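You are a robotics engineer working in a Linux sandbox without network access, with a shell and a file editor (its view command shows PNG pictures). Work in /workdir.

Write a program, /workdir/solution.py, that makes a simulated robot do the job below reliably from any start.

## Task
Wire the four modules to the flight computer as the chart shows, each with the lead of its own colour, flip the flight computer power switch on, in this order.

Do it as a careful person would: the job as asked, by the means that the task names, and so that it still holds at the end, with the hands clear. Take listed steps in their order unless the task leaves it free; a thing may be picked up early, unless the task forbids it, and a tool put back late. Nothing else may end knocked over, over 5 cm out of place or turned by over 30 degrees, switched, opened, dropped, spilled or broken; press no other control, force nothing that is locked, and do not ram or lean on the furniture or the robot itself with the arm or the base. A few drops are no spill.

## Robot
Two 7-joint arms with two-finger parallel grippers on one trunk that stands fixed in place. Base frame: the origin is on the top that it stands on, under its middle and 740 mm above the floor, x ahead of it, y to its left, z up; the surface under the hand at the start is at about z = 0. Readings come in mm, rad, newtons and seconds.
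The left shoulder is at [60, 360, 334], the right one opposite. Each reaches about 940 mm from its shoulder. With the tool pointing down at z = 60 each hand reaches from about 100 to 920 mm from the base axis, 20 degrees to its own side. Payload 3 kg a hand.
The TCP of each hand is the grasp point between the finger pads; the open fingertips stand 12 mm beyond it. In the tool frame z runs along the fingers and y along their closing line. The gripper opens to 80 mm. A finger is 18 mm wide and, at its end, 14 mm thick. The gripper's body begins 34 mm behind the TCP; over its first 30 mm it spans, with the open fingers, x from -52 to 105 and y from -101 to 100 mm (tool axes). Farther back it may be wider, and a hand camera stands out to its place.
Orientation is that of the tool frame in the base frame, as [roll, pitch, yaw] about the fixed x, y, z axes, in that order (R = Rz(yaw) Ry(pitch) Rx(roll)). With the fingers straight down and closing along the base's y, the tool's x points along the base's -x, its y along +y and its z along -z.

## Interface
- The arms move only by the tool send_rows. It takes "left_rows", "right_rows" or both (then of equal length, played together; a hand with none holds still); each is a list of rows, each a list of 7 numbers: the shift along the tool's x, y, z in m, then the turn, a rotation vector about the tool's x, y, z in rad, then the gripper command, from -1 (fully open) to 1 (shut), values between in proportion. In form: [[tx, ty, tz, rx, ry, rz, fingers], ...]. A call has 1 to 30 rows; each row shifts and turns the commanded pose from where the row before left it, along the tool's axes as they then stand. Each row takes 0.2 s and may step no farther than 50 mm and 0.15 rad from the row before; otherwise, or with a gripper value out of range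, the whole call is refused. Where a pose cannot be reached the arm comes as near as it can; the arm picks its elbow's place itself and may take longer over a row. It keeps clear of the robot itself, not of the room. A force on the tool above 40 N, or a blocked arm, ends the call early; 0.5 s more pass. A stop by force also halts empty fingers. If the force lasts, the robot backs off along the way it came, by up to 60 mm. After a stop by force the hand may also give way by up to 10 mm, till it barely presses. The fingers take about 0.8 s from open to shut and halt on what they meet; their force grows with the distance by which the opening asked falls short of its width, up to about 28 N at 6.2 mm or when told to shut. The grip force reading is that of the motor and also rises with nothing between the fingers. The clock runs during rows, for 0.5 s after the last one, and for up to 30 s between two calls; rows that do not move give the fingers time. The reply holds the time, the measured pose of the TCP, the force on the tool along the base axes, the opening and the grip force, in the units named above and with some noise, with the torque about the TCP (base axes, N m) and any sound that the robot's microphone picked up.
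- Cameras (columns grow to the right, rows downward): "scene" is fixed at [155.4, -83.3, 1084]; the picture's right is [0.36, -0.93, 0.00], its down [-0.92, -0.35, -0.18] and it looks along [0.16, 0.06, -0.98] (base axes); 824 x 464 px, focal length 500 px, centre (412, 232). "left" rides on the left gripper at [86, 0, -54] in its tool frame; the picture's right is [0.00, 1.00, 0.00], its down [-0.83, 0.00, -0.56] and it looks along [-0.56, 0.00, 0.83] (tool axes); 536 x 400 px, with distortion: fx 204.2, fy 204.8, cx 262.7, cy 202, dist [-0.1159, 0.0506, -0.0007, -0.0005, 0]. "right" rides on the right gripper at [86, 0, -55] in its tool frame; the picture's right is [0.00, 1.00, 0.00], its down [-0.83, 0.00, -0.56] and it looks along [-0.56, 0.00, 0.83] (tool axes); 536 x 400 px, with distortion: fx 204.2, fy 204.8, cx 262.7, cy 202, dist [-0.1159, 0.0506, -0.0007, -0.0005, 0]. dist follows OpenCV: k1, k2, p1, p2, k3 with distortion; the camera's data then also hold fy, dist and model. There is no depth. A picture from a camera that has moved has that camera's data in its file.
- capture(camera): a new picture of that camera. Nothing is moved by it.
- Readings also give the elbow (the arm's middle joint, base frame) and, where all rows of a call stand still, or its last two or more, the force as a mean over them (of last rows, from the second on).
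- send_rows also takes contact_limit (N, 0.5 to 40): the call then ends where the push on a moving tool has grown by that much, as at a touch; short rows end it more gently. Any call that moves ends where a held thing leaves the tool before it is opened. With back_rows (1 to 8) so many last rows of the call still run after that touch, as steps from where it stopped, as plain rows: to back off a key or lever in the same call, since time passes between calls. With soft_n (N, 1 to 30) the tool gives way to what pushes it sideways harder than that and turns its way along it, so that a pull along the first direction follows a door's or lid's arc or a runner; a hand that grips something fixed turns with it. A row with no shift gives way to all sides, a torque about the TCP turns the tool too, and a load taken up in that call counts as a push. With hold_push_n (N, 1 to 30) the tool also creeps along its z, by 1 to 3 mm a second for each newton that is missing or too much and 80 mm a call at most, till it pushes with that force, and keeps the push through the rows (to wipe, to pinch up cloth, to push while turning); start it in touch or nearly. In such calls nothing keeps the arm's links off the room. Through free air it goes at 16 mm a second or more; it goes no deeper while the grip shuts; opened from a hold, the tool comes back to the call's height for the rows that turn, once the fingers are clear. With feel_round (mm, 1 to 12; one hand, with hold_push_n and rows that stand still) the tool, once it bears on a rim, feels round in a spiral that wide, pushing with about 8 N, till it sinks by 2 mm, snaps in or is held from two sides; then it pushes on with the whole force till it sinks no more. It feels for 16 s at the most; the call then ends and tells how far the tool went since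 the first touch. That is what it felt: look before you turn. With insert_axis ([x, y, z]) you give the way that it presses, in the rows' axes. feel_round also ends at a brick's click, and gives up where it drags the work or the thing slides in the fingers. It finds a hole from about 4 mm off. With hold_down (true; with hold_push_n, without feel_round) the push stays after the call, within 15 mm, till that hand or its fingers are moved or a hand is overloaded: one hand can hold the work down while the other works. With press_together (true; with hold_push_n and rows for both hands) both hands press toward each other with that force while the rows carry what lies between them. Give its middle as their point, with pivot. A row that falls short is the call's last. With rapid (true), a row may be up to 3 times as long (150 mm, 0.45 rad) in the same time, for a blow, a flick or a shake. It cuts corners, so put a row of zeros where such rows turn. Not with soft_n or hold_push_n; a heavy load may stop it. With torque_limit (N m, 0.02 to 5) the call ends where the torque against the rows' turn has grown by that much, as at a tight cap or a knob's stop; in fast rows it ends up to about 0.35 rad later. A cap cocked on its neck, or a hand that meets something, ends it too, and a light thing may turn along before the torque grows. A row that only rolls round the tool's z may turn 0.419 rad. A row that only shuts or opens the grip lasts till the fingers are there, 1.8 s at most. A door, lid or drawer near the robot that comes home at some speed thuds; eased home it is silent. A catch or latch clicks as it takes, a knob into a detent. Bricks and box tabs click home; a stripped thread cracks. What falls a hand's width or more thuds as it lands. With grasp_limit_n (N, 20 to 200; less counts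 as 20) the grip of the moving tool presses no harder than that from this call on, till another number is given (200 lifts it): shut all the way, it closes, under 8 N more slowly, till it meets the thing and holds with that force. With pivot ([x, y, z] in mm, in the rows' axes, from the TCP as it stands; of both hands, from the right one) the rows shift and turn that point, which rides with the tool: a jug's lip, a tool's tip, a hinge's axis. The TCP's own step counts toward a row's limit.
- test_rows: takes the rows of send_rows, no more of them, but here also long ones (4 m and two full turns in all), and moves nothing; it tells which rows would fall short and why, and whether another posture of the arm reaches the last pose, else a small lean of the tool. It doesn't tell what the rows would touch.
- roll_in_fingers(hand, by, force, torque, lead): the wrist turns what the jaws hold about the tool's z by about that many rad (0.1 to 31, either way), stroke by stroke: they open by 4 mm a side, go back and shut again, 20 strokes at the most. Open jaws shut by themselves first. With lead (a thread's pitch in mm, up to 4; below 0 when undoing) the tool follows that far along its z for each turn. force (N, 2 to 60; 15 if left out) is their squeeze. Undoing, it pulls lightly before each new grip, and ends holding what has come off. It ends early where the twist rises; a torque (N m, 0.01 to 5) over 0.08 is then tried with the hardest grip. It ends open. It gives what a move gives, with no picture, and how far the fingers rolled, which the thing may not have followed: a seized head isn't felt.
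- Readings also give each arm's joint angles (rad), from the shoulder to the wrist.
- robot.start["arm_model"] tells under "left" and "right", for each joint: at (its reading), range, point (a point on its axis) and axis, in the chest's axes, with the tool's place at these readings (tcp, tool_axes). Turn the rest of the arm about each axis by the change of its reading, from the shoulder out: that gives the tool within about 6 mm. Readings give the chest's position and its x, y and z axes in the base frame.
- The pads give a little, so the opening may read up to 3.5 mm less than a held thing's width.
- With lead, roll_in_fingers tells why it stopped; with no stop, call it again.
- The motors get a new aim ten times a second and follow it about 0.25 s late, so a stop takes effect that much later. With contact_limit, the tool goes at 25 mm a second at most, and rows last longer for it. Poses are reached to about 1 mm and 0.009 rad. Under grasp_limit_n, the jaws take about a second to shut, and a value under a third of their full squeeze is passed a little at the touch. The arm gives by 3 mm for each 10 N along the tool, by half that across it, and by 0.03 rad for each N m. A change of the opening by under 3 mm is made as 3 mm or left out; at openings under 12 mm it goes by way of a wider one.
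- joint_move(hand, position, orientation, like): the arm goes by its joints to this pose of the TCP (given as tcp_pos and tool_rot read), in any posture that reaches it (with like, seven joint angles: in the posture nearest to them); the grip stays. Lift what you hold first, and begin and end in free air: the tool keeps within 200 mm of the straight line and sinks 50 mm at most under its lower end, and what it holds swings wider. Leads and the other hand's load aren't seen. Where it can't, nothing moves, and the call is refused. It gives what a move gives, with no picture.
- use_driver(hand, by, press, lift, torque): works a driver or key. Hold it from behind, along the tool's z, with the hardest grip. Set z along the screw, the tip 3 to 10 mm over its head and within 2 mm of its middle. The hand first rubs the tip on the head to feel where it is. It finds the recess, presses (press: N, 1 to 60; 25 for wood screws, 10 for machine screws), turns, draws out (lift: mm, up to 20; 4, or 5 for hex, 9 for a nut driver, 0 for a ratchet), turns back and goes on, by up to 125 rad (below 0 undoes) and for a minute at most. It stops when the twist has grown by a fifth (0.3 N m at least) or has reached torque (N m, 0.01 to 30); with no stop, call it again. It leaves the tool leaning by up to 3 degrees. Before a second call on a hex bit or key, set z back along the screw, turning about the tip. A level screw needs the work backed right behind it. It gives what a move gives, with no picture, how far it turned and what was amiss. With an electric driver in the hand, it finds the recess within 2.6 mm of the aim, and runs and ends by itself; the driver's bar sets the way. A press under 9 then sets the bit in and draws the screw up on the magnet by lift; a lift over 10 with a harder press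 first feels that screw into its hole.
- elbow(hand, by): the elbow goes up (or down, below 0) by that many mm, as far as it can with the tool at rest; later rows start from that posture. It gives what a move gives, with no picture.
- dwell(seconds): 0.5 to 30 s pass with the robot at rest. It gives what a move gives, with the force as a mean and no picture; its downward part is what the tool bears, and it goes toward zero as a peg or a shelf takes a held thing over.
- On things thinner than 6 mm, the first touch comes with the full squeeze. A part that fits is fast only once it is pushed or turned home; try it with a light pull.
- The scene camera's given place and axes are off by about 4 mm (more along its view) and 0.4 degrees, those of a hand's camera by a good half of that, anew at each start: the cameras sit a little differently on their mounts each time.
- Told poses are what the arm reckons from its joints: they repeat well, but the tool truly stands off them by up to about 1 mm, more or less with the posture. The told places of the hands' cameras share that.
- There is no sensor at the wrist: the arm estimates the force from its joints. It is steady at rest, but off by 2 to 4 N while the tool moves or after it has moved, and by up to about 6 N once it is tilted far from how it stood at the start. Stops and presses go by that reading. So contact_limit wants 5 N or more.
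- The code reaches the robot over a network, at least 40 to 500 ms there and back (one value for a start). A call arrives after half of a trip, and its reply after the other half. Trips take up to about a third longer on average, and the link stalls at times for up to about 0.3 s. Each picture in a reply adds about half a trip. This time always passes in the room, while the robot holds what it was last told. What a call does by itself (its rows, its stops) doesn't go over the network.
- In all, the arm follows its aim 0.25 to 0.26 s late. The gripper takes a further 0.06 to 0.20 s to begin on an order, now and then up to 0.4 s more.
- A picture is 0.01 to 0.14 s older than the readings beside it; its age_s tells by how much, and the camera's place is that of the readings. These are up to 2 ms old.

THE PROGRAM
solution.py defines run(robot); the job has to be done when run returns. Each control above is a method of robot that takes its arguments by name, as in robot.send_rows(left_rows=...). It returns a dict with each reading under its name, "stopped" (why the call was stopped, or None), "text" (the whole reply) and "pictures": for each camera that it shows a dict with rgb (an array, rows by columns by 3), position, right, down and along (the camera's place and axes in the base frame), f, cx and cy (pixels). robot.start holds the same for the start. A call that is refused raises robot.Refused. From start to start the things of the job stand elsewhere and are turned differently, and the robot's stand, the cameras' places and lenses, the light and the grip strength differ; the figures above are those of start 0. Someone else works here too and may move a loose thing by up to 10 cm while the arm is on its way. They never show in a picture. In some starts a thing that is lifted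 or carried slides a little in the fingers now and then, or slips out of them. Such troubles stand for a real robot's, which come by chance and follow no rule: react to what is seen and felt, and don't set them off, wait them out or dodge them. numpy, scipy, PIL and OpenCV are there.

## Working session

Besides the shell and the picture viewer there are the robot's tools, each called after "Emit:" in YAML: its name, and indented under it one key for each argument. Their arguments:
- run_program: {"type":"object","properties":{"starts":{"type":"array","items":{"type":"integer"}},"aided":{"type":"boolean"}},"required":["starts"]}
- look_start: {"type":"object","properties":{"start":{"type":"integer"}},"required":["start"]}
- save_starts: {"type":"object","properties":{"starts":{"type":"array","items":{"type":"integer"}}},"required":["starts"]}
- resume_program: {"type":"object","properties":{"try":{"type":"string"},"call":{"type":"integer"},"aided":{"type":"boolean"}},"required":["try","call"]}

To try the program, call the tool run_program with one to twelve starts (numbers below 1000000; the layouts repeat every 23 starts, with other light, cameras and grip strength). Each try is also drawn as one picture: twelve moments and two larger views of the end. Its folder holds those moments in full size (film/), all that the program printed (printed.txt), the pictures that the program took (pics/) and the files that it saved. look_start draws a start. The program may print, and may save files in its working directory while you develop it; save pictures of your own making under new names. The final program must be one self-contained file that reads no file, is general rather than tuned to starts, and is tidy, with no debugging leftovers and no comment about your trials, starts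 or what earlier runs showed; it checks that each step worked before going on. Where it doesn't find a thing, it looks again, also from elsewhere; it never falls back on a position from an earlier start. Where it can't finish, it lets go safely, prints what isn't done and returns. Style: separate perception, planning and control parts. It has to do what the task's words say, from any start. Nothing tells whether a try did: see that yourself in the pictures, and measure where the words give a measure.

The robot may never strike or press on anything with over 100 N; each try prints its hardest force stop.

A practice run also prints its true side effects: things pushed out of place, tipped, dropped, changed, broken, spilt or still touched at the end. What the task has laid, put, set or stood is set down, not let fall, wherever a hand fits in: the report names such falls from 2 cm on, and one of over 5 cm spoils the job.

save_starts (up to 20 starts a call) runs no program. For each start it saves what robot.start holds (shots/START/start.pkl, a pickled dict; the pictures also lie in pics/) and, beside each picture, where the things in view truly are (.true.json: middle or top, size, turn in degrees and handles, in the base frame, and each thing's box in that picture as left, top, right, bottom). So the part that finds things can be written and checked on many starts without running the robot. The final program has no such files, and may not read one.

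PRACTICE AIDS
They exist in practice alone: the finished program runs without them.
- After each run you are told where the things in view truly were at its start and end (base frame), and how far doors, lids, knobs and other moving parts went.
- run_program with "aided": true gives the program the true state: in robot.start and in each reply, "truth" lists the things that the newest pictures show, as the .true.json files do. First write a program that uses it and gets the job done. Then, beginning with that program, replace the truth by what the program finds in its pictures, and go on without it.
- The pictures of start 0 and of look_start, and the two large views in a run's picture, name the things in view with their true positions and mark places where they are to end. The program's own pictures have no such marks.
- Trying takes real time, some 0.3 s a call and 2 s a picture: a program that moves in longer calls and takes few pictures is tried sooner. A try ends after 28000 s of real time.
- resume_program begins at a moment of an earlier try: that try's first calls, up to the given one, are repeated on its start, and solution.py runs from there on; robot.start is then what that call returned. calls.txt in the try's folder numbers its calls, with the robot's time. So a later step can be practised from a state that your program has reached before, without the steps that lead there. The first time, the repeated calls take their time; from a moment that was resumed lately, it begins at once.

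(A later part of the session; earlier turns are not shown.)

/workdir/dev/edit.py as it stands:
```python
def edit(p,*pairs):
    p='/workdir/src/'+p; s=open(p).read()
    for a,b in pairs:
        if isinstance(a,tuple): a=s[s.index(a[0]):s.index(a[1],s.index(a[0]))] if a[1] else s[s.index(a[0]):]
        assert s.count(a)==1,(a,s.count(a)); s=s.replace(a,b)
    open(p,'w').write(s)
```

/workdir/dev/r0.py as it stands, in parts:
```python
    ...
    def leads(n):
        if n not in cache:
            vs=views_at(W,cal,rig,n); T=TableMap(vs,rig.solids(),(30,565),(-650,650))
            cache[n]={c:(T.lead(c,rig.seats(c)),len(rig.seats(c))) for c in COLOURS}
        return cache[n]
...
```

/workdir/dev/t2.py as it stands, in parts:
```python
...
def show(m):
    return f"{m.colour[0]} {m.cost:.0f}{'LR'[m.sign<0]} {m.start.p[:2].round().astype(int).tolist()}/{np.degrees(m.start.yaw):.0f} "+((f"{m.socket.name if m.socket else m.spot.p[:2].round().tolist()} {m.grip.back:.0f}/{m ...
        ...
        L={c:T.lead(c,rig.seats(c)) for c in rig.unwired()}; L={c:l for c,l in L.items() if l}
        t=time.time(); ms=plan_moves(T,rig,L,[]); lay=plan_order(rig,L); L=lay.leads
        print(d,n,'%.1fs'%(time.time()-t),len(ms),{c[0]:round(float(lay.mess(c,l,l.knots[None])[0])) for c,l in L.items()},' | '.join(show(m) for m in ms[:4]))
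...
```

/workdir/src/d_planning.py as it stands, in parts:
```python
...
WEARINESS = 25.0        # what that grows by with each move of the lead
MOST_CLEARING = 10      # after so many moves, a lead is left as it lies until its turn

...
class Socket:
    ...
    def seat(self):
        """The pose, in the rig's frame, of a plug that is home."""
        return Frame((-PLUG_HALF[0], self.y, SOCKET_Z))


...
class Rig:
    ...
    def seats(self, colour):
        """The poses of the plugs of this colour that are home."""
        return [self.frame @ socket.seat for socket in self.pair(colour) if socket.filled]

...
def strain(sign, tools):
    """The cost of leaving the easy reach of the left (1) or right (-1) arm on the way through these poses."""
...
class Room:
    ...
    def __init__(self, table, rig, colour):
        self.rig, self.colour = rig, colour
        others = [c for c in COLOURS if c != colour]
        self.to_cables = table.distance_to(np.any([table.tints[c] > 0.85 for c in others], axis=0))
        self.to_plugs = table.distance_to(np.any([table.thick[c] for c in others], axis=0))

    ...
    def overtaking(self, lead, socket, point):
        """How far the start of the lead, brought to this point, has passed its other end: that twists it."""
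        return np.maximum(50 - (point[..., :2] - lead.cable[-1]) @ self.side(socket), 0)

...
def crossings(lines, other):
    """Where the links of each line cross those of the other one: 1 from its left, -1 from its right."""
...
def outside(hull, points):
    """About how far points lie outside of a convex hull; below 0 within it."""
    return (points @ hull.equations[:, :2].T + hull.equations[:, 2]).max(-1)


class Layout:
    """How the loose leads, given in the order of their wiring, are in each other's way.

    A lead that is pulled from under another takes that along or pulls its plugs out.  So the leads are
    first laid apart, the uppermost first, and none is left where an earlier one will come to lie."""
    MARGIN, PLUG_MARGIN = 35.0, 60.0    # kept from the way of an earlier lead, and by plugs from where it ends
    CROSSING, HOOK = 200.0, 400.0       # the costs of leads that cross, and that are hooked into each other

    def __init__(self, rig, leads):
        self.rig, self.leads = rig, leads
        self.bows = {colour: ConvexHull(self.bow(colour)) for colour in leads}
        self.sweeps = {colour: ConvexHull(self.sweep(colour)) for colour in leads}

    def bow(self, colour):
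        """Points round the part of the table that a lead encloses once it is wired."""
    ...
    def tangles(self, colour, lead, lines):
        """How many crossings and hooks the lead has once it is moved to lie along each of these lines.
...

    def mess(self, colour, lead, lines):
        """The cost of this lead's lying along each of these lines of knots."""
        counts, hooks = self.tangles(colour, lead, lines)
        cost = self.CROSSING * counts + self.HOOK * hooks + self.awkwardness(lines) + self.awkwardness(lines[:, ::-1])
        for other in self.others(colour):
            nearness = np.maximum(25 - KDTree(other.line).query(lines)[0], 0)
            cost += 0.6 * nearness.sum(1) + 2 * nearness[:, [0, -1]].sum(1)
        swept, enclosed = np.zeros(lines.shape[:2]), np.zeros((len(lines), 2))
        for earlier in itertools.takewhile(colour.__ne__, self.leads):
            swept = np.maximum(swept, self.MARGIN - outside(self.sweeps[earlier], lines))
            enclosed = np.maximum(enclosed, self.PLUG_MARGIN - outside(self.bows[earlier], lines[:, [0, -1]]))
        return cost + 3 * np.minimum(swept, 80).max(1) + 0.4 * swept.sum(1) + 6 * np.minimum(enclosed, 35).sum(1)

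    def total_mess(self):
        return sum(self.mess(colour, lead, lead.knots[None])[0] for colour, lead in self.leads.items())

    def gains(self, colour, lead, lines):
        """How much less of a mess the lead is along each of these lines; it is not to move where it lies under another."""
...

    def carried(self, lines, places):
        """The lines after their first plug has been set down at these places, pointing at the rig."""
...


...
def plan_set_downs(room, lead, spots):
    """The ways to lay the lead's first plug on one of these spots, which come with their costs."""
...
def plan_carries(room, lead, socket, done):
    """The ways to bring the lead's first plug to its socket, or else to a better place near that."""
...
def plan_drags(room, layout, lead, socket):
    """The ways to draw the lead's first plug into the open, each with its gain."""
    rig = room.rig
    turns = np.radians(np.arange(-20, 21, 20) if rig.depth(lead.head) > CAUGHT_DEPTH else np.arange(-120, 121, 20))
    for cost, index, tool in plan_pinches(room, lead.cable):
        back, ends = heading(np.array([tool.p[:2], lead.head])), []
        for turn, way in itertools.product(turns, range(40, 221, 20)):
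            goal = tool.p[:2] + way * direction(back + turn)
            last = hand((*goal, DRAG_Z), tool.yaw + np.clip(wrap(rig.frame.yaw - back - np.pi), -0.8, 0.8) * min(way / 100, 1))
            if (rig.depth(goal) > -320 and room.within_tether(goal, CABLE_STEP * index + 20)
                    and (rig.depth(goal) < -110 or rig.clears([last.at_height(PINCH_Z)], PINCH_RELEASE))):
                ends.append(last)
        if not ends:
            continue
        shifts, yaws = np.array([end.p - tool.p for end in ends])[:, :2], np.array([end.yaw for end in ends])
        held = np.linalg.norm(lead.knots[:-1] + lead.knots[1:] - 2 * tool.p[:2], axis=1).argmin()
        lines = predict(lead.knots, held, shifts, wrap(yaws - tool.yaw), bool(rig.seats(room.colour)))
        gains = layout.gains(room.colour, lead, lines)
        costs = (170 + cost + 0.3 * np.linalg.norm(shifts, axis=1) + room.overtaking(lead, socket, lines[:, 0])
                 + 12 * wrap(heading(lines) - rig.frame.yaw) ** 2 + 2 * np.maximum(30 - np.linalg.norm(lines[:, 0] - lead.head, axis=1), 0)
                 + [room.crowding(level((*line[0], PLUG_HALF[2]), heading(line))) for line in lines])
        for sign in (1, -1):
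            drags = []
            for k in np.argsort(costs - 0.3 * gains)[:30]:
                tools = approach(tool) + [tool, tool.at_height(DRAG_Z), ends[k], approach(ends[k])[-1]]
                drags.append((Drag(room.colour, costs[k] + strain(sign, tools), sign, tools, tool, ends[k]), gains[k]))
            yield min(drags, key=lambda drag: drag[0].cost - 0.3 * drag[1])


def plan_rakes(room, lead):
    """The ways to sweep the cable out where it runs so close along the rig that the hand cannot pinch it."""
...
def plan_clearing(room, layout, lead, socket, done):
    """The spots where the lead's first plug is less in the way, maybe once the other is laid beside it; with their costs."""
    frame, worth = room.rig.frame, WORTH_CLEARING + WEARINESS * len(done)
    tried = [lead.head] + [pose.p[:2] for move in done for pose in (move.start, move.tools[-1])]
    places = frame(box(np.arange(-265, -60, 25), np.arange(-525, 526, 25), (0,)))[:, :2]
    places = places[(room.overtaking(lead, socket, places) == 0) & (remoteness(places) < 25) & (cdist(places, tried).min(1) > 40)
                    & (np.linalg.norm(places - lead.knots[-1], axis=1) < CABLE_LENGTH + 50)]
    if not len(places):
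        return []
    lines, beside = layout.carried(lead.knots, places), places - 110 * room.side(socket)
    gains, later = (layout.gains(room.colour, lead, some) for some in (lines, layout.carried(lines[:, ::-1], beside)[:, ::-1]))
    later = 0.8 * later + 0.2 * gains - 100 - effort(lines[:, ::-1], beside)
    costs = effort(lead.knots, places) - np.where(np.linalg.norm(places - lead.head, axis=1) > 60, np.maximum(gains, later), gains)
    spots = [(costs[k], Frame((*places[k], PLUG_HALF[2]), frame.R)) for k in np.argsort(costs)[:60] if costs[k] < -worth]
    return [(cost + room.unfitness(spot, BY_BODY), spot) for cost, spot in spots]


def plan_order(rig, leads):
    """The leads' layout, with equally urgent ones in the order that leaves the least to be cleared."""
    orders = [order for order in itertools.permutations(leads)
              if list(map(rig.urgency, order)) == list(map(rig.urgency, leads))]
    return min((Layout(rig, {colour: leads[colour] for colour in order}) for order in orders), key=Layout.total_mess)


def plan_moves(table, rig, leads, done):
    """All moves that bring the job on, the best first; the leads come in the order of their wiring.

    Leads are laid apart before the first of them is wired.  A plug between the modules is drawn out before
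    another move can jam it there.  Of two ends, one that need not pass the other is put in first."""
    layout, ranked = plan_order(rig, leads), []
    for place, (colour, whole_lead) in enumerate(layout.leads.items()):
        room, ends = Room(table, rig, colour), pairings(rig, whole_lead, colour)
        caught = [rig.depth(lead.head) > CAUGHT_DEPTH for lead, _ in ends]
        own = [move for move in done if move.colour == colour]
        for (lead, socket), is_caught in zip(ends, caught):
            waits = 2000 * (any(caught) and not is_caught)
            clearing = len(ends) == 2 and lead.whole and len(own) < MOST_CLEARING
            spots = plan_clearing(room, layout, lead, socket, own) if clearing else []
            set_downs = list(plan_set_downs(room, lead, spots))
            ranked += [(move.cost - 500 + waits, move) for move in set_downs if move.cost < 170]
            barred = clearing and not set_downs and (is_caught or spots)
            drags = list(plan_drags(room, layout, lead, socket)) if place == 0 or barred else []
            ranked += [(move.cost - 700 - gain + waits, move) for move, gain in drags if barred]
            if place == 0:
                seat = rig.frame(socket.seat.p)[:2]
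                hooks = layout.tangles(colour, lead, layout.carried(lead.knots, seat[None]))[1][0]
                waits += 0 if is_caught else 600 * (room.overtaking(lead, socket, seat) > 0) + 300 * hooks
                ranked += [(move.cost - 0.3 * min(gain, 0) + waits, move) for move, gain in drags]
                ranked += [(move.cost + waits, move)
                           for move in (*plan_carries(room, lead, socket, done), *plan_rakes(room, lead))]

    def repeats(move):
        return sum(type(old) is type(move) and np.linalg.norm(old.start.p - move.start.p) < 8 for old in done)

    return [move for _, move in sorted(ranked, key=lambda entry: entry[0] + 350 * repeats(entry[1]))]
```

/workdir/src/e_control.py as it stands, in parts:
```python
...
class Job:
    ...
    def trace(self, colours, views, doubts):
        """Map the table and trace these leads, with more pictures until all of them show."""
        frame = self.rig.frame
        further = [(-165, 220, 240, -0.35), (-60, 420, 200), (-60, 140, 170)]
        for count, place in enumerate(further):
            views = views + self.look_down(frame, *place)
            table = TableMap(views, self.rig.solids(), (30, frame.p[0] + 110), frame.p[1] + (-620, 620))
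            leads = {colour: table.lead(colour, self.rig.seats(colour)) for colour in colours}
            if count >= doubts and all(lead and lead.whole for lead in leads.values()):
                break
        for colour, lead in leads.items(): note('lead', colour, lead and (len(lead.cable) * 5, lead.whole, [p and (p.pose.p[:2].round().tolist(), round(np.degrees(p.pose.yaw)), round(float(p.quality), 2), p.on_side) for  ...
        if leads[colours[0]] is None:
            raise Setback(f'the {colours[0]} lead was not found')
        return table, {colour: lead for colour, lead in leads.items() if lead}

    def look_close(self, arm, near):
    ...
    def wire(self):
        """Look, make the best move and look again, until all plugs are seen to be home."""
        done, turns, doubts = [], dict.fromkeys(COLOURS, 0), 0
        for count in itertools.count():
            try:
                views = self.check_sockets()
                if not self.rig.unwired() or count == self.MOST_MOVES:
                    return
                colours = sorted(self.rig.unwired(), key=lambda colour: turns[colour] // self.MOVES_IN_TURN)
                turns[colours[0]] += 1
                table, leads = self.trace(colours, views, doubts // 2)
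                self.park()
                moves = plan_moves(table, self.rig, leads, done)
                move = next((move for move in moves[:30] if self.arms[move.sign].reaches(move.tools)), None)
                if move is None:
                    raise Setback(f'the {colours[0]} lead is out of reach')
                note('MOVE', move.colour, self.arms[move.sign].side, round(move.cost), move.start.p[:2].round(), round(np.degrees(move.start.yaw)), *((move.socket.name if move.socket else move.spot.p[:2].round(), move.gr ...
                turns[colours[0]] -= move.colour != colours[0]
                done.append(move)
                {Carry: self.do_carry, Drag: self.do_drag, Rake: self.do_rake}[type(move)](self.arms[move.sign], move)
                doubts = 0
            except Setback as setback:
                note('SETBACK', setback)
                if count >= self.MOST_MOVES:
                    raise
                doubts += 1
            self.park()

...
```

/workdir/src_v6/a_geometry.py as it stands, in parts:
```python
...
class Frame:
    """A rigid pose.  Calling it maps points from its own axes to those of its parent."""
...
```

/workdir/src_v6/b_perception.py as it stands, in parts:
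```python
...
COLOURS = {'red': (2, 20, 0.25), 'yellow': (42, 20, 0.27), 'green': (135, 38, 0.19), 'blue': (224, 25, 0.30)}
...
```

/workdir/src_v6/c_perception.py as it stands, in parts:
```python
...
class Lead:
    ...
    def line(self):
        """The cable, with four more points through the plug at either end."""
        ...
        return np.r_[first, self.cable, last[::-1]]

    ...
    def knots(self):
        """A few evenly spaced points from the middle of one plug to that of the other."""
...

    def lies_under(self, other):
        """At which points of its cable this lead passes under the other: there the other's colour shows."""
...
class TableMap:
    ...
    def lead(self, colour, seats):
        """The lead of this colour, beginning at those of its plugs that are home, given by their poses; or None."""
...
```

View /workdir/v/a.png

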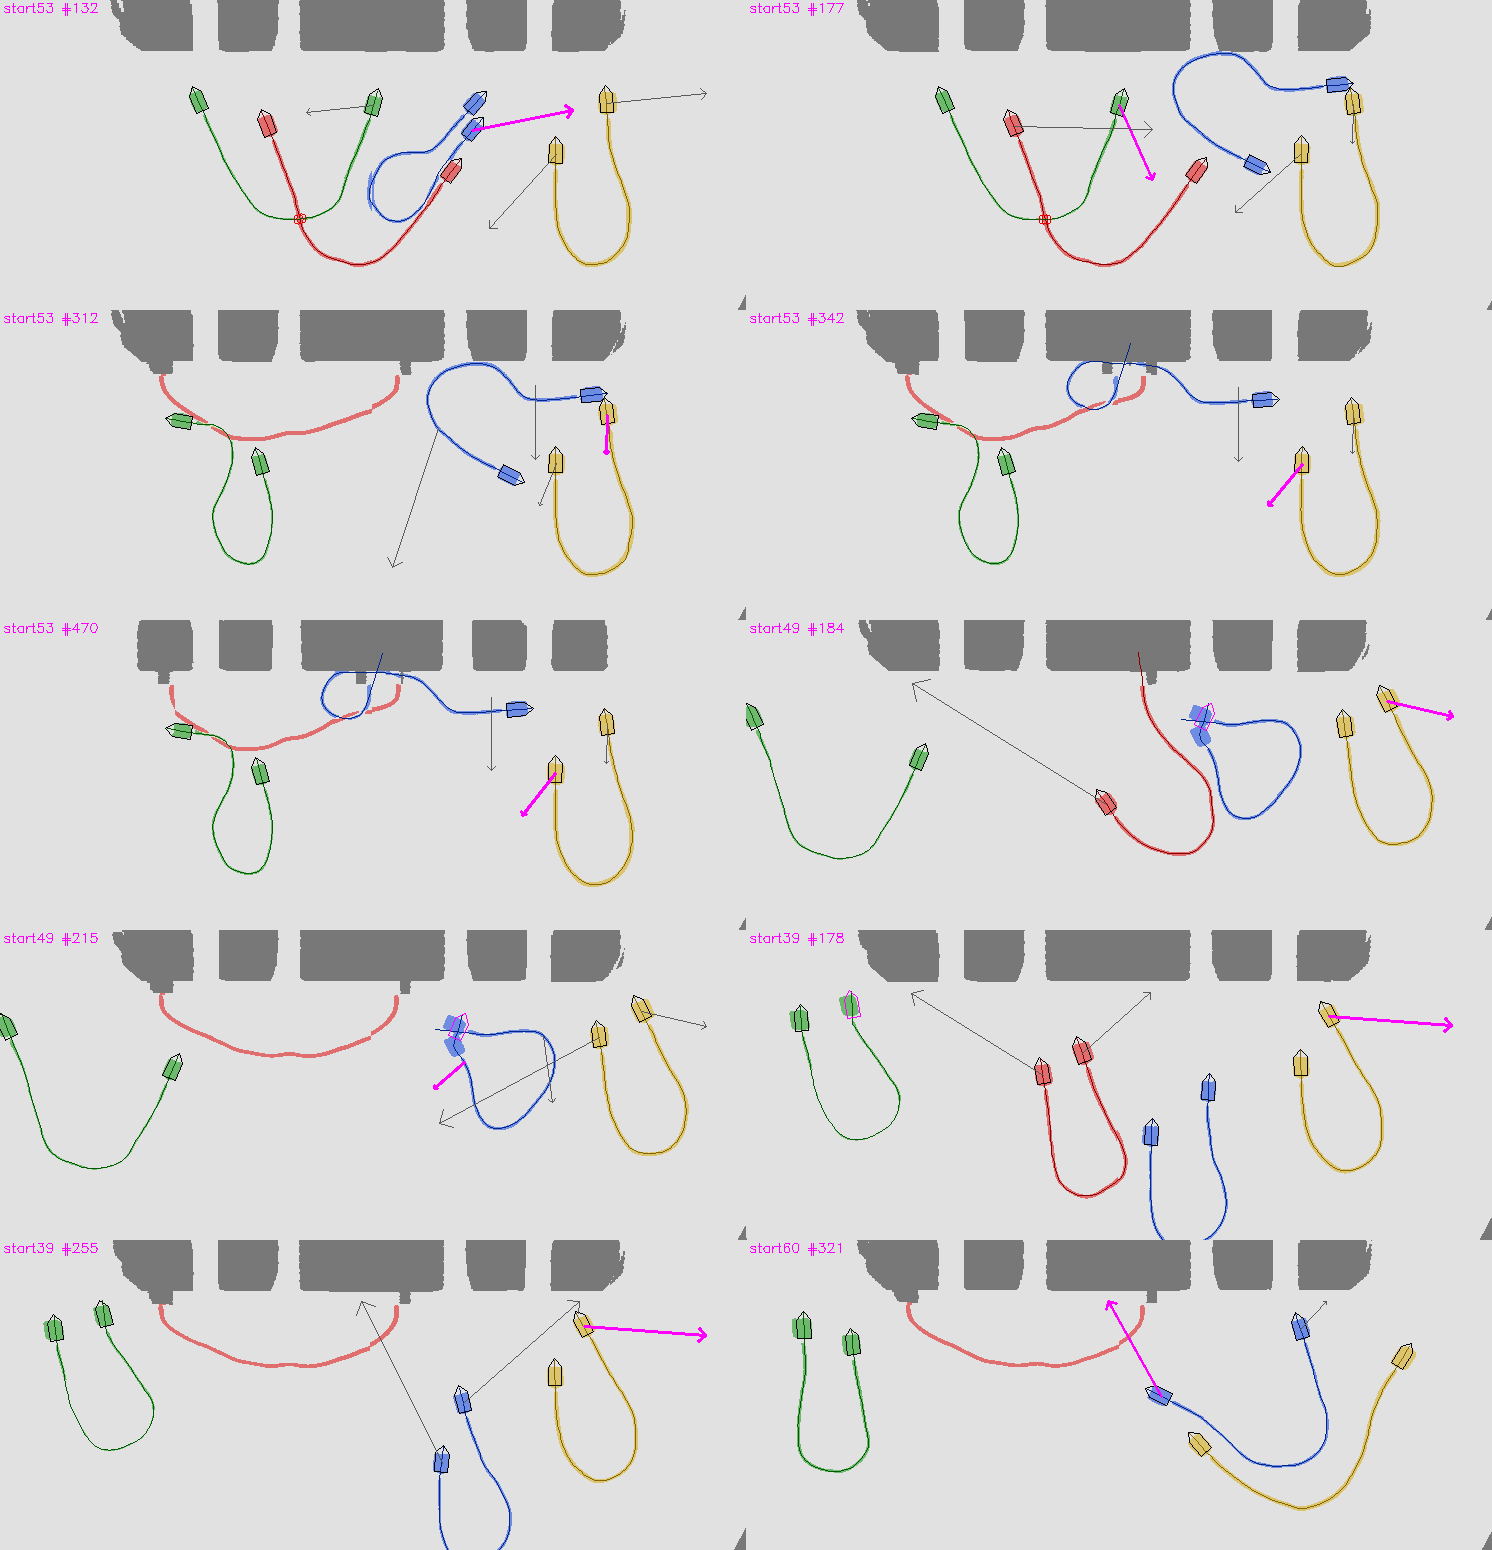

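```bash
cd /workdir && cat dev/sim.py
```

```text
import os; os.environ['OMP_NUM_THREADS']=os.environ['OPENBLAS_NUM_THREADS']='1'
# closed-loop test of the planner on a chain model, with bookkeeping of who lies on top
exec(open('/workdir/dev/lib.py').read())
import json,time,argparse,os
from scipy.optimize import brentq
from scipy.interpolate import CubicSpline
COL={'red':(230,0,0),'yellow':(220,170,0),'green':(0,150,0),'blue':(0,60,230)}
def res(line,n,smooth=False):
    s=np.r_[0,np.cumsum(np.linalg.norm(np.diff(line,axis=0),axis=1))]; t=np.linspace(0,s[-1],n)
    return CubicSpline(s,line)(t) if smooth else np.c_[np.interp(t,s,line[:,0]),np.interp(t,s,line[:,1])]
def initial(k):
    T=[]
    for f in glob.glob(f'/workdir/shots/{k}/pics/*.true.json'): T+=json.load(open(f))['things']
    y0=[t for t in T if 'switch' in t['name']][0]['pivot'][1]+70
    T=json.load(open(f'/workdir/shots/{k}/pics/000_scene.true.json'))['things']
    P=[t for t in T if t['name']=='plug']; assert len(P)==8,len(P)
    lines={}
    for c,(a,b) in zip(('red','yellow','green','blue'),zip(P[::2],P[1::2])):
        da,db=(direction(np.radians((t['yaw']+180)%180-90)) for t in (a,b)); pa,pb=np.array(a['centre'][:2])-2*da,np.array(b['centre'][:2])-2*db
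        def curve(l):
            qa,qb=pa-l*da,pb-l*db; w=0.66*np.linalg.norm(qa-qb); t=np.linspace(0,1,30)[:,None]
            return np.r_[[pa],(1-t)**3*qa+3*t*(1-t)**2*(qa-w*da)+3*t*t*(1-t)*(qb-w*db)+t**3*qb,[pb]]
        lines[c]=res(curve(brentq(lambda l:np.linalg.norm(np.diff(curve(l),axis=0),axis=1).sum()-475,20,230)),21)
    return y0,lines
def xings(a,b):
    out=[]; da,db=np.diff(a,axis=0),np.diff(b,axis=0); cr=lambda u,v:u[...,0]*v[...,1]-u[...,1]*v[...,0]
    den=cr(da[:,None],db[None])+1e-12; d=b[None,:-1]-a[:-1,None]; s,t=cr(d,db[None])/den,cr(d,da[:,None])/den
    return [(i+s[i,j],j+t[i,j],den[i,j]>0) for i,j in np.argwhere((s>=0)&(s<1)&(t>=0)&(t<1))]
class World:
    def __init__(s,k,seed):
        y0,s.L=initial(k); rnd=np.random.default_rng(seed*100+k); s.events=[]
        order=sorted(s.L,key=lambda c:-s.L[c][:,1].mean())
        S=[Socket(f'{c}-m',c,y,True) for c,y in (('red',310),('yellow',190),('green',-190),('blue',-310))]+[Socket('port '+PORTS[i],c,PORT_Y[i],False) for c,i in (('red',4),('yellow',0),('green',5),('blue',2))]
        s.rig=Rig(level((455,y0,0)),S); s.X={}
        for a,b in itertools.combinations(COL,2):
            top=rnd.choice([a,b]); s.X[a,b]=[[*x,top if rnd.random()<0.6 else (a if top==b else b)] for x in xings(s.L[a],s.L[b])]
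        s.home={c:[False,False] for c in COL}
    def update(s,c,lifted):
        for (a,b),old in s.X.items():
            if c not in (a,b): continue
            o=b if c==a else a; i=0 if c==a else 1; new=[[*x,None] for x in xings(s.L[a],s.L[b])]; left=list(old)
            for d,k,j in sorted((abs(n[0]-p[0])+abs(n[1]-p[1]),k,j) for k,n in enumerate(new) for j,p in enumerate(old) if n[2]==p[2]):
                if new[k][3] is None and old[j] in left and (d<6 or len(new)==len(old)): new[k][3]=old[j][3]; left.remove(old[j])
            wired='!' if any(s.home[o]) else ''
            for n in new:
                if n[3] is None:
                    n[3]=c
                    if abs(n[i]-lifted)>4: s.events.append(('tow' if min(n[i],20-n[i])<1.5 else 'plough')+wired+':'+o[0])
            if any(p[3]==o for p in left): s.events.append(('CLASP' if len(left)==2 and left[0][3]!=left[1][3] else 'UNDER')+wired+':'+o[0])
            s.X[a,b]=new
    def lead_along(s,c,k,flip,pts,turn,rel=True):
        line=s.L[c][::-1] if flip else s.L[c]; anch=s.home[c][0 if flip else 1]
        tot=sum(np.linalg.norm(np.diff(pts,axis=0),axis=1))+1e-6; way=np.zeros(2); first=line; rest=None
        steps=res(np.array(pts)+np.arange(len(pts))[:,None]*1e-3,int(tot/22)+3)
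        for line in trajectory(line,k,steps-steps[0],turn,anch,rel):
            s.L[c]=line[::-1] if flip else line; s.update(c,20-k if flip else k)
    def do(s,m,rnd):
        c=m.colour; line=s.L[c]
        if isinstance(m,Drag):
            k=np.linalg.norm(line[:-1]+line[1:]-2*m.start.p[:2],axis=1).argmin(); flip=s.home[c][0] or (k>10 and not s.home[c][1])
            s.lead_along(c,19-k if flip else k,flip,[m.start.p[:2],m.end.p[:2]+rnd.normal(0,5,2)],wrap(m.end.yaw-m.start.yaw))
        else:
            flip=np.linalg.norm(line[-1]-m.start.p[:2])<np.linalg.norm(line[0]-m.start.p[:2]); off=(line[-1] if flip else line[0])-m.tools[2].p[:2]
            pts=[t.p[:2]+off for t in m.tools[2:]]; pts[-1]=(s.rig.frame@m.socket.seat).p[:2] if m.socket else m.spot.p[:2]+rnd.normal(0,4,2)
            s.lead_along(c,0,flip,pts,wrap(-m.start.yaw),not m.socket)
            if m.socket: m.socket.filled=True; s.home[c][int(flip)]=True
    def see(s):
        T=TableMap.__new__(TableMap); T.corner=np.array([30.,-650]); shape=(357,867); T.tints={}; T.thick={}; leads={}
        for c,kn in s.L.items():
            D=res(kn,96,True); m=np.zeros(shape,np.uint8); th=m.copy()
            cv2.polylines(m,[T.cells(D).round().astype(np.int32)],False,1,2); plugs=[]
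            for d,home in zip((D,D[::-1]),s.home[c]):
                pose=level((*d[0],7),heading(d[[0,4]])); plugs.append(None if home or (pose.p[0]>480) else Plug(pose,1.))
                cv2.fillConvexPoly(th,T.cells(pose(np.array([[-14,-10,0],[-14,10,0],[14,10,0],[14,-10,0]]))).round().astype(np.int32),1)
            T.tints[c]=2.0*(m|th); T.thick[c]=th; TN=dict(red=1,yellow=1j,green=-1,blue=-1j); shown=np.full((96,1),TN[c],complex)
            for (a,b),X in s.X.items():
                for x in X:
                    if c in (a,b) and x[3]!=c: shown[int(round(x[0 if c==a else 1]*95/20))]=TN[x[3]]
            l=Lead(D[5:-5],plugs,shown[5:-5],True); leads[c]=l.reversed() if s.home[c][1] else l
        return T,{c:leads[c] for c in s.rig.unwired()}
    def draw(s,m=None,text='',sc=0.3):
        im=np.full((int(440*sc)+10,int(1200*sc),3),235,np.uint8); y0=s.rig.frame.p[1]
        px=lambda p:np.stack([(600-(np.array(p)[...,1]-y0))*sc,(540-np.array(p)[...,0])*sc+8],-1).round().astype(np.int32)
        for b in s.rig.solids():
            if b[:,0].max()>470: cv2.rectangle(im,tuple(px(b.min(0)).tolist()),tuple(px(b.max(0)).tolist()),(170,170,170),-1)
        for c,l in s.L.items():
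            cv2.polylines(im,[px(l)],False,COL[c],1,cv2.LINE_AA)
            for e in (l[:2],l[-2:]): cv2.polylines(im,[px(e)],False,COL[c],4)
        for (a,b),X in s.X.items():
            for x in X: cv2.circle(im,tuple(px([np.interp(x[0],np.arange(21),v) for v in s.L[a].T]).tolist()),3,COL[x[3]],1)
        if m: cv2.arrowedLine(im,tuple(px(m.start.p).tolist()),tuple(px(m.end.p if isinstance(m,Drag) else m.tools[-1].p).tolist()),(255,0,255) if isinstance(m,Drag) else (0,0,0),1,tipLength=0.08)
        cv2.putText(im,text,(2,im.shape[0]-4),0,0.36,(0,0,0)); im[-1]=im[:,-1]=0
        return im
def trajectory(knots,held,shifts,turn,anch,rel):
    start=knots@(1,1j); n=len(start); follows,bends=np.tril(np.ones((n,n-1)),-1),np.diff(np.eye(n+1)[2:],axis=0)
    springs,friction=3000*bends.T@bends,np.r_[10,np.ones(n-2),10]; state,points,links=np.zeros(n+1),start,np.diff(start)
    for j,sh in enumerate(list(shifts[1:])+[None]*rel):
        aims=points.copy()
        if sh is not None: aims[held]=start[held]+sh@(1,1j); aims[held+1]=aims[held]+np.diff(start)[held]*np.exp(1j*turn*min((j+1)/(len(shifts)-1)*1.3,1))
        for _ in range(4):
            w=friction/(np.abs(points-aims)+3); w[[held,held+1]*(sh is not None)+[-2,-1]*bool(anch)]=100
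            J=np.concatenate([np.broadcast_to((1,1j),(n,2)),1j*links*follows],-1); W=J.conj().T*w
            state-=np.linalg.solve((W@J).real+springs,(W@(points-aims)).real+springs@state)
            links=np.diff(start)*np.exp(1j*state[2:]); points=start[0]+state[0]+1j*state[1]+follows@links
        yield np.c_[points.real,points.imag]
def show(m):
    return m.colour[0]+('D' if isinstance(m,Drag) else '+' if m.socket else 's')
def one(k,seed,most=40):
    w=World(k,seed); done=[]; ims=[]; out=[]; rnd=np.random.default_rng(seed); t=time.time()
    while w.rig.unwired() and len(done)<most:
        T,L=w.see(); ms=plan_moves(T,w.rig,L,done); ms=[m for m in ms[:20] if strain(m.sign,m.tools)<250] or ms
        if not ms: out.append('NONE'); break
        m=ms[0]; im=w.draw(m); w.events=[]; w.do(m,rnd); done.append(m)
        ev=sorted(set(w.events)); out.append(show(m)+('('+','.join(e for e in ev if e[0].isupper())+')' if any(e[0].isupper() for e in ev) else '')+('~' if any(e[0].islower() for e in ev) else ''))
        cv2.putText(im,f'{k}.{len(done)} {show(m)}{"LR"[m.sign<0]} {m.cost:.0f} '+' '.join(ev),(2,im.shape[0]-4),0,0.36,(0,0,0)); ims.append(im)
    ims.append(w.draw())
    pickle.dump(ims,open(f'/tmp/sim_{k}.pkl','wb'))
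    return f'{k}: {len(done)} '+' '.join(out)+' %ds'%(time.time()-t)
if 'sim.py' in sys.argv[0]:
    a=argparse.ArgumentParser(); a.add_argument('ks',nargs='+',type=int); a.add_argument('-s',type=int,default=0); a.add_argument('-v',action='store_true'); a.add_argument('-m',type=int,default=40); a.add_argument('-x',default=''); a.add_argument('-q',action='store_true'); a=a.parse_args(); exec(a.x); tot=[]
    if not a.v:
        from multiprocessing import Pool
        with Pool(2) as p:
            for r in [p.apply_async(one,(k,a.s,a.m)) for k in a.ks]:
                tot.append(r.get())
                if not a.q: print(tot[-1],flush=True)
        t=' '.join(tot); print(a.x,'moves',sum(int(x.split()[1]) for x in tot),'max',max(int(x.split()[1]) for x in tot),{k:t.count(k) for k in ('UNDER:','UNDER!','CLASP','~','D ','NONE')})
    save(grid(sum([pickle.load(open(f'/tmp/sim_{k}.pkl','rb')) for k in a.ks],[])[:40],4))
```

```bash
cd /workdir && ls shots | tr '\n' ' '; cat > /tmp/e3.py <<'EOF'
exec(open('/workdir/dev/edit.py').read())
edit('d_planning.py',
(('        swept, enclosed = np.zeros','    def total_mess'),
'''        swept, overrun = np.zeros(lines.shape[:2]), np.zeros((len(lines), 2))
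        for earlier in itertools.takewhile(colour.__ne__, self.leads):
            gaps, to_bow = outside(self.sweeps[earlier], lines), outside(self.bows[earlier], lines[:, [0, -1]])
            swept = np.maximum(swept, self.MARGIN - gaps)
            overrun = np.maximum(overrun, np.maximum(self.PLUG_MARGIN - gaps[:, [0, -1]], self.BOW_MARGIN - to_bow))
        return cost + 3 * np.minimum(swept, 80).max(1) + 0.4 * swept.sum(1) + 6 * np.minimum(overrun, 35).sum(1)

'''),
('''    MARGIN, PLUG_MARGIN = 35.0, 60.0    # kept from the way of an earlier lead, and by plugs from where it ends
''','''    MARGIN, PLUG_MARGIN = 35.0, 40.0    # what cables and plugs keep from the way of an earlier lead
    BOW_MARGIN = 60.0                   # what plugs keep from where it ends, lest they are towed under it
'''))
EOF
python3 /tmp/e3.py; (timeout 560 python3 dev/sim.py $(seq 0 22) 2>&1 | tail -30)
```

```text
0 1 10 11 12 13 14 15 16 17 18 19 2 20 21 22 3 4 5 6 7 8 9 0: 16 gs gD bs ys yD r+ r+ b+ b+ ys~ y+ yD y+ g+~ gs g+ 35s
1: 17 bs gs gs yD ys ys r+ r+ b+ b+ ys~ y+ yD y+ g+~ gs g+ 40s
2: 17 bs gs gs ys ys r+ r+ b+ yD ys b+ y+ yD y+ g+~ gD g+ 33s
3: 16 bD~ yD gD gs bs ys r+ r+ b+ b+ g+ gs~ g+ ys~ y+ y+ 38s
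4: 16 bD gs gs ys bs r+ r+ b+ yD b+ y+ y+ gs~ g+ gD g+ 32s
5: 18 yD gs gs yD ys rs~ bs(UNDER:r) bD r+ r+ b+ b+ ys~ y+ y+ g+~ gD g+ 41s
6: 17 gD bs ys ys r+ r+ gs b+ b+ ys~ y+ yD y+ g+~ gD gs g+ 32s
7: 22 bD(CLASP:g) ys ys bs gs gs rs gs gs r+ bs rs r+ b+ b+ ys~ y+ y+ gs~ g+ gD g+ 46s
8: 18 yD bD(CLASP:r) yD bD gs yD~ ys yD r+ r+ b+ ys b+ y+ y+ g+~ gs g+ 42s
9: 18 gs gD bs bs~ ys ys r+ rs r+ b+ b+ y+ yD y+ gs g+~ gD g+ 34s
10: 12 gs gD ys r+ r+ b+ b+ y+~ yD y+ g+~ g+ 25s
11: 20 bs~ rs gs yD~ ys ys r+ r+ b+ bD yD gs b+ gD g+ gs g+ y+~ yD y+ 39s
12: 14 bD gs ys r+ r+ b+ ys b+ y+ y+ g+~ gD gs g+ 24s
13: 14 bD ys rs gs~ gD r+ r+ b+ b+ ys~ y+ y+ g+~ g+ 28s
14: 15 yD gs bs r+ r+ bs~ ys gs b+ b+ g+(UNDER!:r) g+ y+~ yD y+ 30s
15: 16 ys~ bs ys gs ys r+ r+ b+ b+ g+(UNDER!:r) gs g+ ys~ y+ yD y+ 32s
16: 16 bs ys ys gD gs gs r+ r+ b+ b+ ys~ y+ y+ g+~ gs g+ 31s
17: 21 rD bs ys gs ys ys ys r+ gs r+ b+ bD bD b+ yD y+(UNDER!:b) yD y+ g+~ gs g+ 36s
18: 18 bs gs ys ys gs gs r+ r+ b+ b+ yD ys~ y+ yD y+ g+~ gs g+ 33s
19: 19 yD bs gs gD ys ys rs bs bs~ bs~ r+ r+ b+ b+ y+ y+ g+~ gs g+ 44s
20: 18 yD rD bs bs ys yD gs gs r+ r+ b+ b+ y+ yD y+ g+~ gD g+ 34s
21: 19 yD gs ys bs ys ys ys rs gD r+ r+ b+ b+ g+ g+ ys~ y+ yD y+ 41s
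22: 16 bs gD gs gs ys ys r+ r+ b+ b+ y+ y+ gs~ g+ gD g+ 33s
 moves 393 max 22 {'UNDER:': 1, 'UNDER!': 3, 'CLASP': 2, '~': 44, 'D ': 61, 'NONE': 0}
```

```bash
cd /workdir && python3 dev/sim.py -v 17 14
```

```text
(no output)
```

View /workdir/v/a.png

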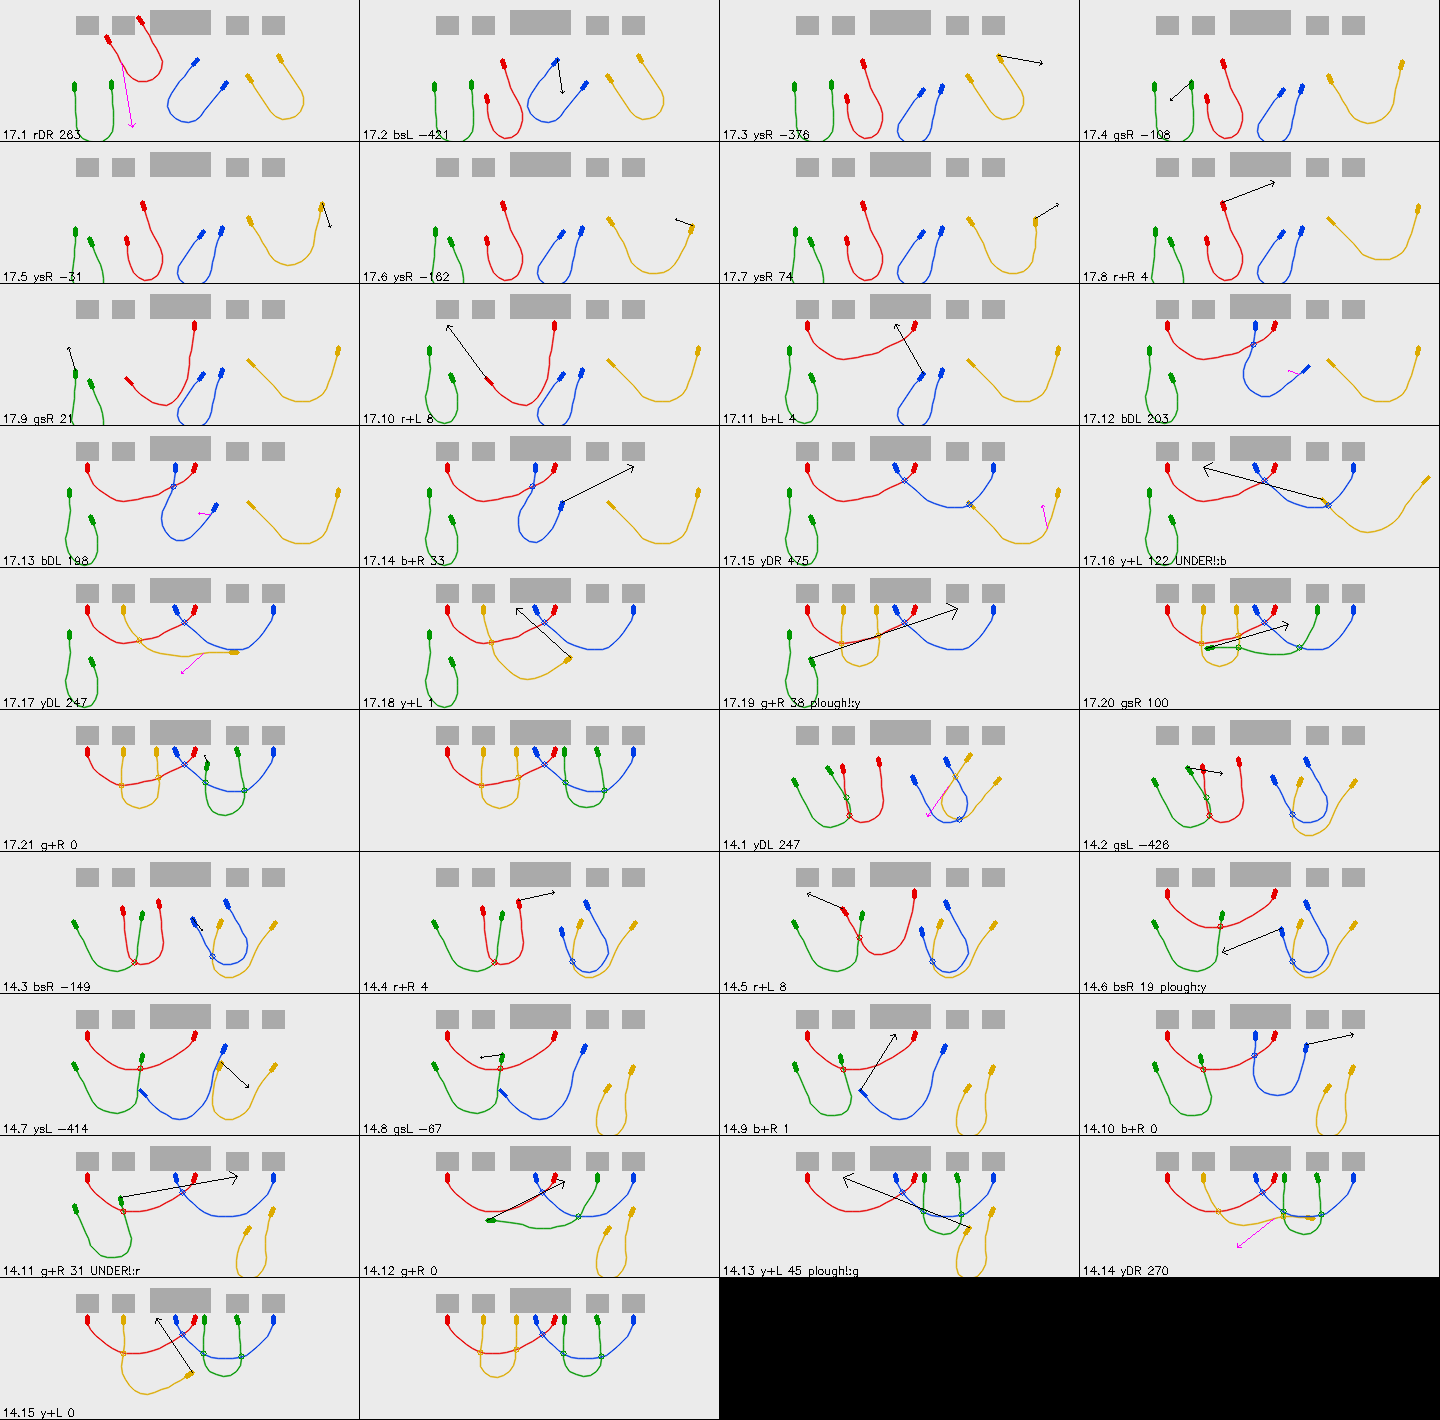

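```bash
cd /workdir && cat > /tmp/e4.py <<'EOF'
exec(open('/workdir/dev/edit.py').read())
edit('d_planning.py',
('''    def __init__(self, rig, leads):
        self.rig, self.leads = rig, leads
''','''    def __init__(self, rig, leads, wired):
        self.rig, self.leads, self.wired = rig, leads, wired
'''),
('''    def mess(self, colour, lead, lines):''','''    def escapes(self, lead, lines):
        """Under how many wired leads the lead's first half passes, and how many of them it no longer crosses along each line.

        Drawn out from under them it comes free; lifted over them it is hooked."""
        above = [other.knots for other in self.wired
                 if lead.lies_under(other)[:len(lead.cable) // 2].any() and crossings(lead.knots[:11], other.knots).sum()]
        return len(above), sum((crossings(lines[:, :11], knots).sum((1, 2)) == 0 for knots in above), np.zeros(len(lines)))

    def mess(self, colour, lead, lines):'''),
('''        gains = layout.gains(room.colour, lead, lines)
        costs = (170 + cost + 0.3 * np.linalg.norm(shifts, axis=1) + room.overtaking(lead, socket, lines[:, 0])
''','''        gains, (above, left) = layout.gains(room.colour, lead, lines), layout.escapes(lead, lines)
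        costs = (170 + cost + 0.3 * np.linalg.norm(shifts, axis=1) + room.overtaking(lead, socket, lines[:, 0]) + 200 * (above - left)
'''),
('''    spots = [(costs[k], Frame(''','''    costs += layout.HOOK * layout.escapes(lead, lines)[1]
    spots = [(costs[k], Frame('''),
('''def plan_order(rig, leads):''','''def plan_order(rig, leads, wired):'''),
('''for colour in order}) for order''','''for colour in order}, wired) for order'''),
('''def plan_moves(table, rig, leads, done):''','''def plan_moves(table, rig, leads, wired, done):'''),
('plan_order(rig, leads), []','plan_order(rig, leads, wired), []'),
('''            set_downs = list(plan_set_downs(room, lead, spots))
            ranked += [(move.cost - 500 + waits, move) for move in set_downs if move.cost < 170]
            barred = clearing and not set_downs and (is_caught or spots)
''','''            set_downs = list(plan_set_downs(room, lead, spots))
            ranked += [(move.cost - 500 + waits, move) for move in set_downs if move.cost < 170]
            barred = clearing and (is_caught or spots) and all(move.cost > 170 and strain(move.sign, move.tools[:3]) > BAR for move in set_downs)
'''),
('''                hooks = layout.tangles(colour, lead, layout.carried(lead.knots, seat[None]))[1][0]
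                waits += 0 if is_caught else 600 * (room.overtaking(lead, socket, seat) > 0) + 300 * hooks
                ranked += [(move.cost - 0.3 * min(gain, 0) + waits, move) for move, gain in drags]
                ranked += [(move.cost + waits, move)
                           for move in (*plan_carries(room, lead, socket, done), *plan_rakes(room, lead))]
''','''                line = layout.carried(lead.knots, seat[None])
                hooks, trapped = layout.tangles(colour, lead, line)[1][0], layout.escapes(lead, line)[1][0]
                waits += 0 if is_caught else 600 * (room.overtaking(lead, socket, seat) > 0) + 300 * hooks
                ranked += [(move.cost - 0.3 * min(gain, 0) + waits, move) for move, gain in drags]
                ranked += [(move.cost + waits, move) for move in plan_rakes(room, lead)]
                ranked += [(move.cost + waits + 500 * trapped, move) for move in plan_carries(room, lead, socket, done)]
'''),
('MOST_CLEARING = 10 ','BAR = 100\nMOST_CLEARING = 10 '),
)
edit('e_control.py',
('''        """Map the table and trace these leads, with more pictures until all of them show."""''','''        """Map the table and trace these leads, with more pictures until all of them show; then the wired ones."""'''),
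('''        return table, {colour: lead for colour, lead in leads.items() if lead}
''','''        wired = [table.lead(colour, self.rig.seats(colour)) for colour in COLOURS if colour not in colours]
        return table, {colour: lead for colour, lead in leads.items() if lead}, [lead for lead in wired if lead]
'''),
('table, leads = self.trace(','table, leads, wired = self.trace('),
('plan_moves(table, self.rig, leads, done)','plan_moves(table, self.rig, leads, wired, done)'),
)
EOF
python3 /tmp/e4.py
sed -i 's/return T,{c:leads\[c\] for c in s.rig.unwired()}/return T,{c:leads[c] for c in s.rig.unwired()},[l for c,l in leads.items() if c not in s.rig.unwired()]/; s/T,L=w.see(); ms=plan_moves(T,w.rig,L,done)/T,L,Wd=w.see(); ms=plan_moves(T,w.rig,L,Wd,done)/' dev/sim.py
sed -i 's/t=time.time(); ms=plan_moves(T,rig,L,\[\]); lay=plan_order(rig,L)/Wd=[l for l in (T.lead(c,rig.seats(c)) for c in COLOURS if c not in rig.unwired()) if l]; t=time.time(); ms=plan_moves(T,rig,L,Wd,[]); lay=plan_order(rig,L,Wd)/' dev/t2.py
python3 dev/t2.py 025_start49:320,410,440 025_start39:340 025_start60:380,415,487 025_start53:628; python3 dev/sim.py 14 15 17 21;  cp v/a.png v/b.png; python3 dev/t2.py 025_start49:320,440 025_start39:340 025_start60:380,415 025_start53:628 >/dev/null
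```

```text
025_start49 318 1.8s 46 {'y': 8, 'g': 14} y 8L [384, 176]/33 the yellow module 8/0.28 | y 18R [384, 176]/33 the yellow module 8/0.28 | y 108L [384, 176]/33 [387.0, 134.0] 8/0.28 | y 115R [384, 176]/33 [387.0, 134.0] 8/0.28
025_start49 408 1.6s 52 {'g': 14} g 95R [315, 299]/-23 the green module 8/0 | g 100R [315, 299]/-23 the green module 8/0.14 | g 105R [315, 299]/-23 the green module 8/0.28 | g 195R [315, 299]/-23 [302.0, -134.0] 8/0
025_start49 437 0.7s 24 {'g': 130} g 0R [259, 157]/89 port F 24/0.0 | g 100R [259, 157]/89 [387.0, -80.0] 8/0 | g 108R [259, 157]/89 [387.0, -80.0] 8/0.28 | g 108R [259, 157]/89 [387.0, -80.0] 8/-0.28
025_start39 338 0.8s 26 {'y': 109, 'g': 0} y 284R [299, -46]/-61 Drag [188.0, 95.0] | y 291R [296, -16]/-87 Drag [189.0, 129.0] | y 293R [297, -31]/-83 Drag [176.0, 128.0] | y 300L [299, -46]/-61 Drag [225.0, 48.0]
025_start60 376 1.7s 52 {'y': 51, 'g': 22} y 53L [329, -155]/21 the yellow module 8/0.28 | y 144L [329, -155]/21 [387.0, 176.0] 8/0 | y 153L [329, -155]/21 [387.0, 176.0] 8/-0.28 | y 157R [329, -155]/21 [387.0, 176.0] 8/0
025_start60 412 1.7s 52 {'y': 51, 'g': 22} y 228L [293, -203]/14 Drag [188.0, -146.0] | y 241L [279, -207]/17 Drag [211.0, -133.0] | y 247L [265, -211]/17 Drag [155.0, -94.0] | y 260L [250, -215]/17 Drag [140.0, -99.0]
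025_start60 485 0.9s 28 {'y': 134, 'g': 22} y 0L [272, -158]/-88 port A 8/0 | y 4L [272, -158]/-88 port A 8/0.14 | y 8L [272, -158]/-88 port A 8/0.28 | y 100L [272, -158]/-88 [303.0, 52.0] 8/0
025_start53 626 0.6s 23 {'b': 485, 'g': 597} g -364L [350, -128]/-30 [240.0, -151.0] 8/0 | g -356L [350, -128]/-30 [240.0, -151.0] 8/-0.28 | g -356L [350, -128]/-30 [240.0, -151.0] 8/0.28 | g -345R [350, -128]/-30 [240.0, -126.0] 8/-0.28
14: 16 yD gs bs r+ r+ bs~ ys gs b+ b+ gD(UNDER!:r) g+ g+ y+~ yD y+ 30s
15: 18 ys~ bs ys gs ys r+ r+ b+ b+ gD(UNDER!:r) g+ gs gs g+ ys~ y+ yD y+ 31s
17: 26 rD bs ys gs ys ys ys r+ gs r+ b+ yD yD bD b+ yD yD yD ys y+ yD yD y+ g+~ gD g+ 43s
21: 19 yD gs ys bs ys ys ys rs gD r+ r+ b+ b+ g+ g+ ys~ y+ yD y+ 39s
 moves 79 max 26 {'UNDER:': 0, 'UNDER!': 2, 'CLASP': 0, '~': 6, 'D ': 16, 'NONE': 0}
```

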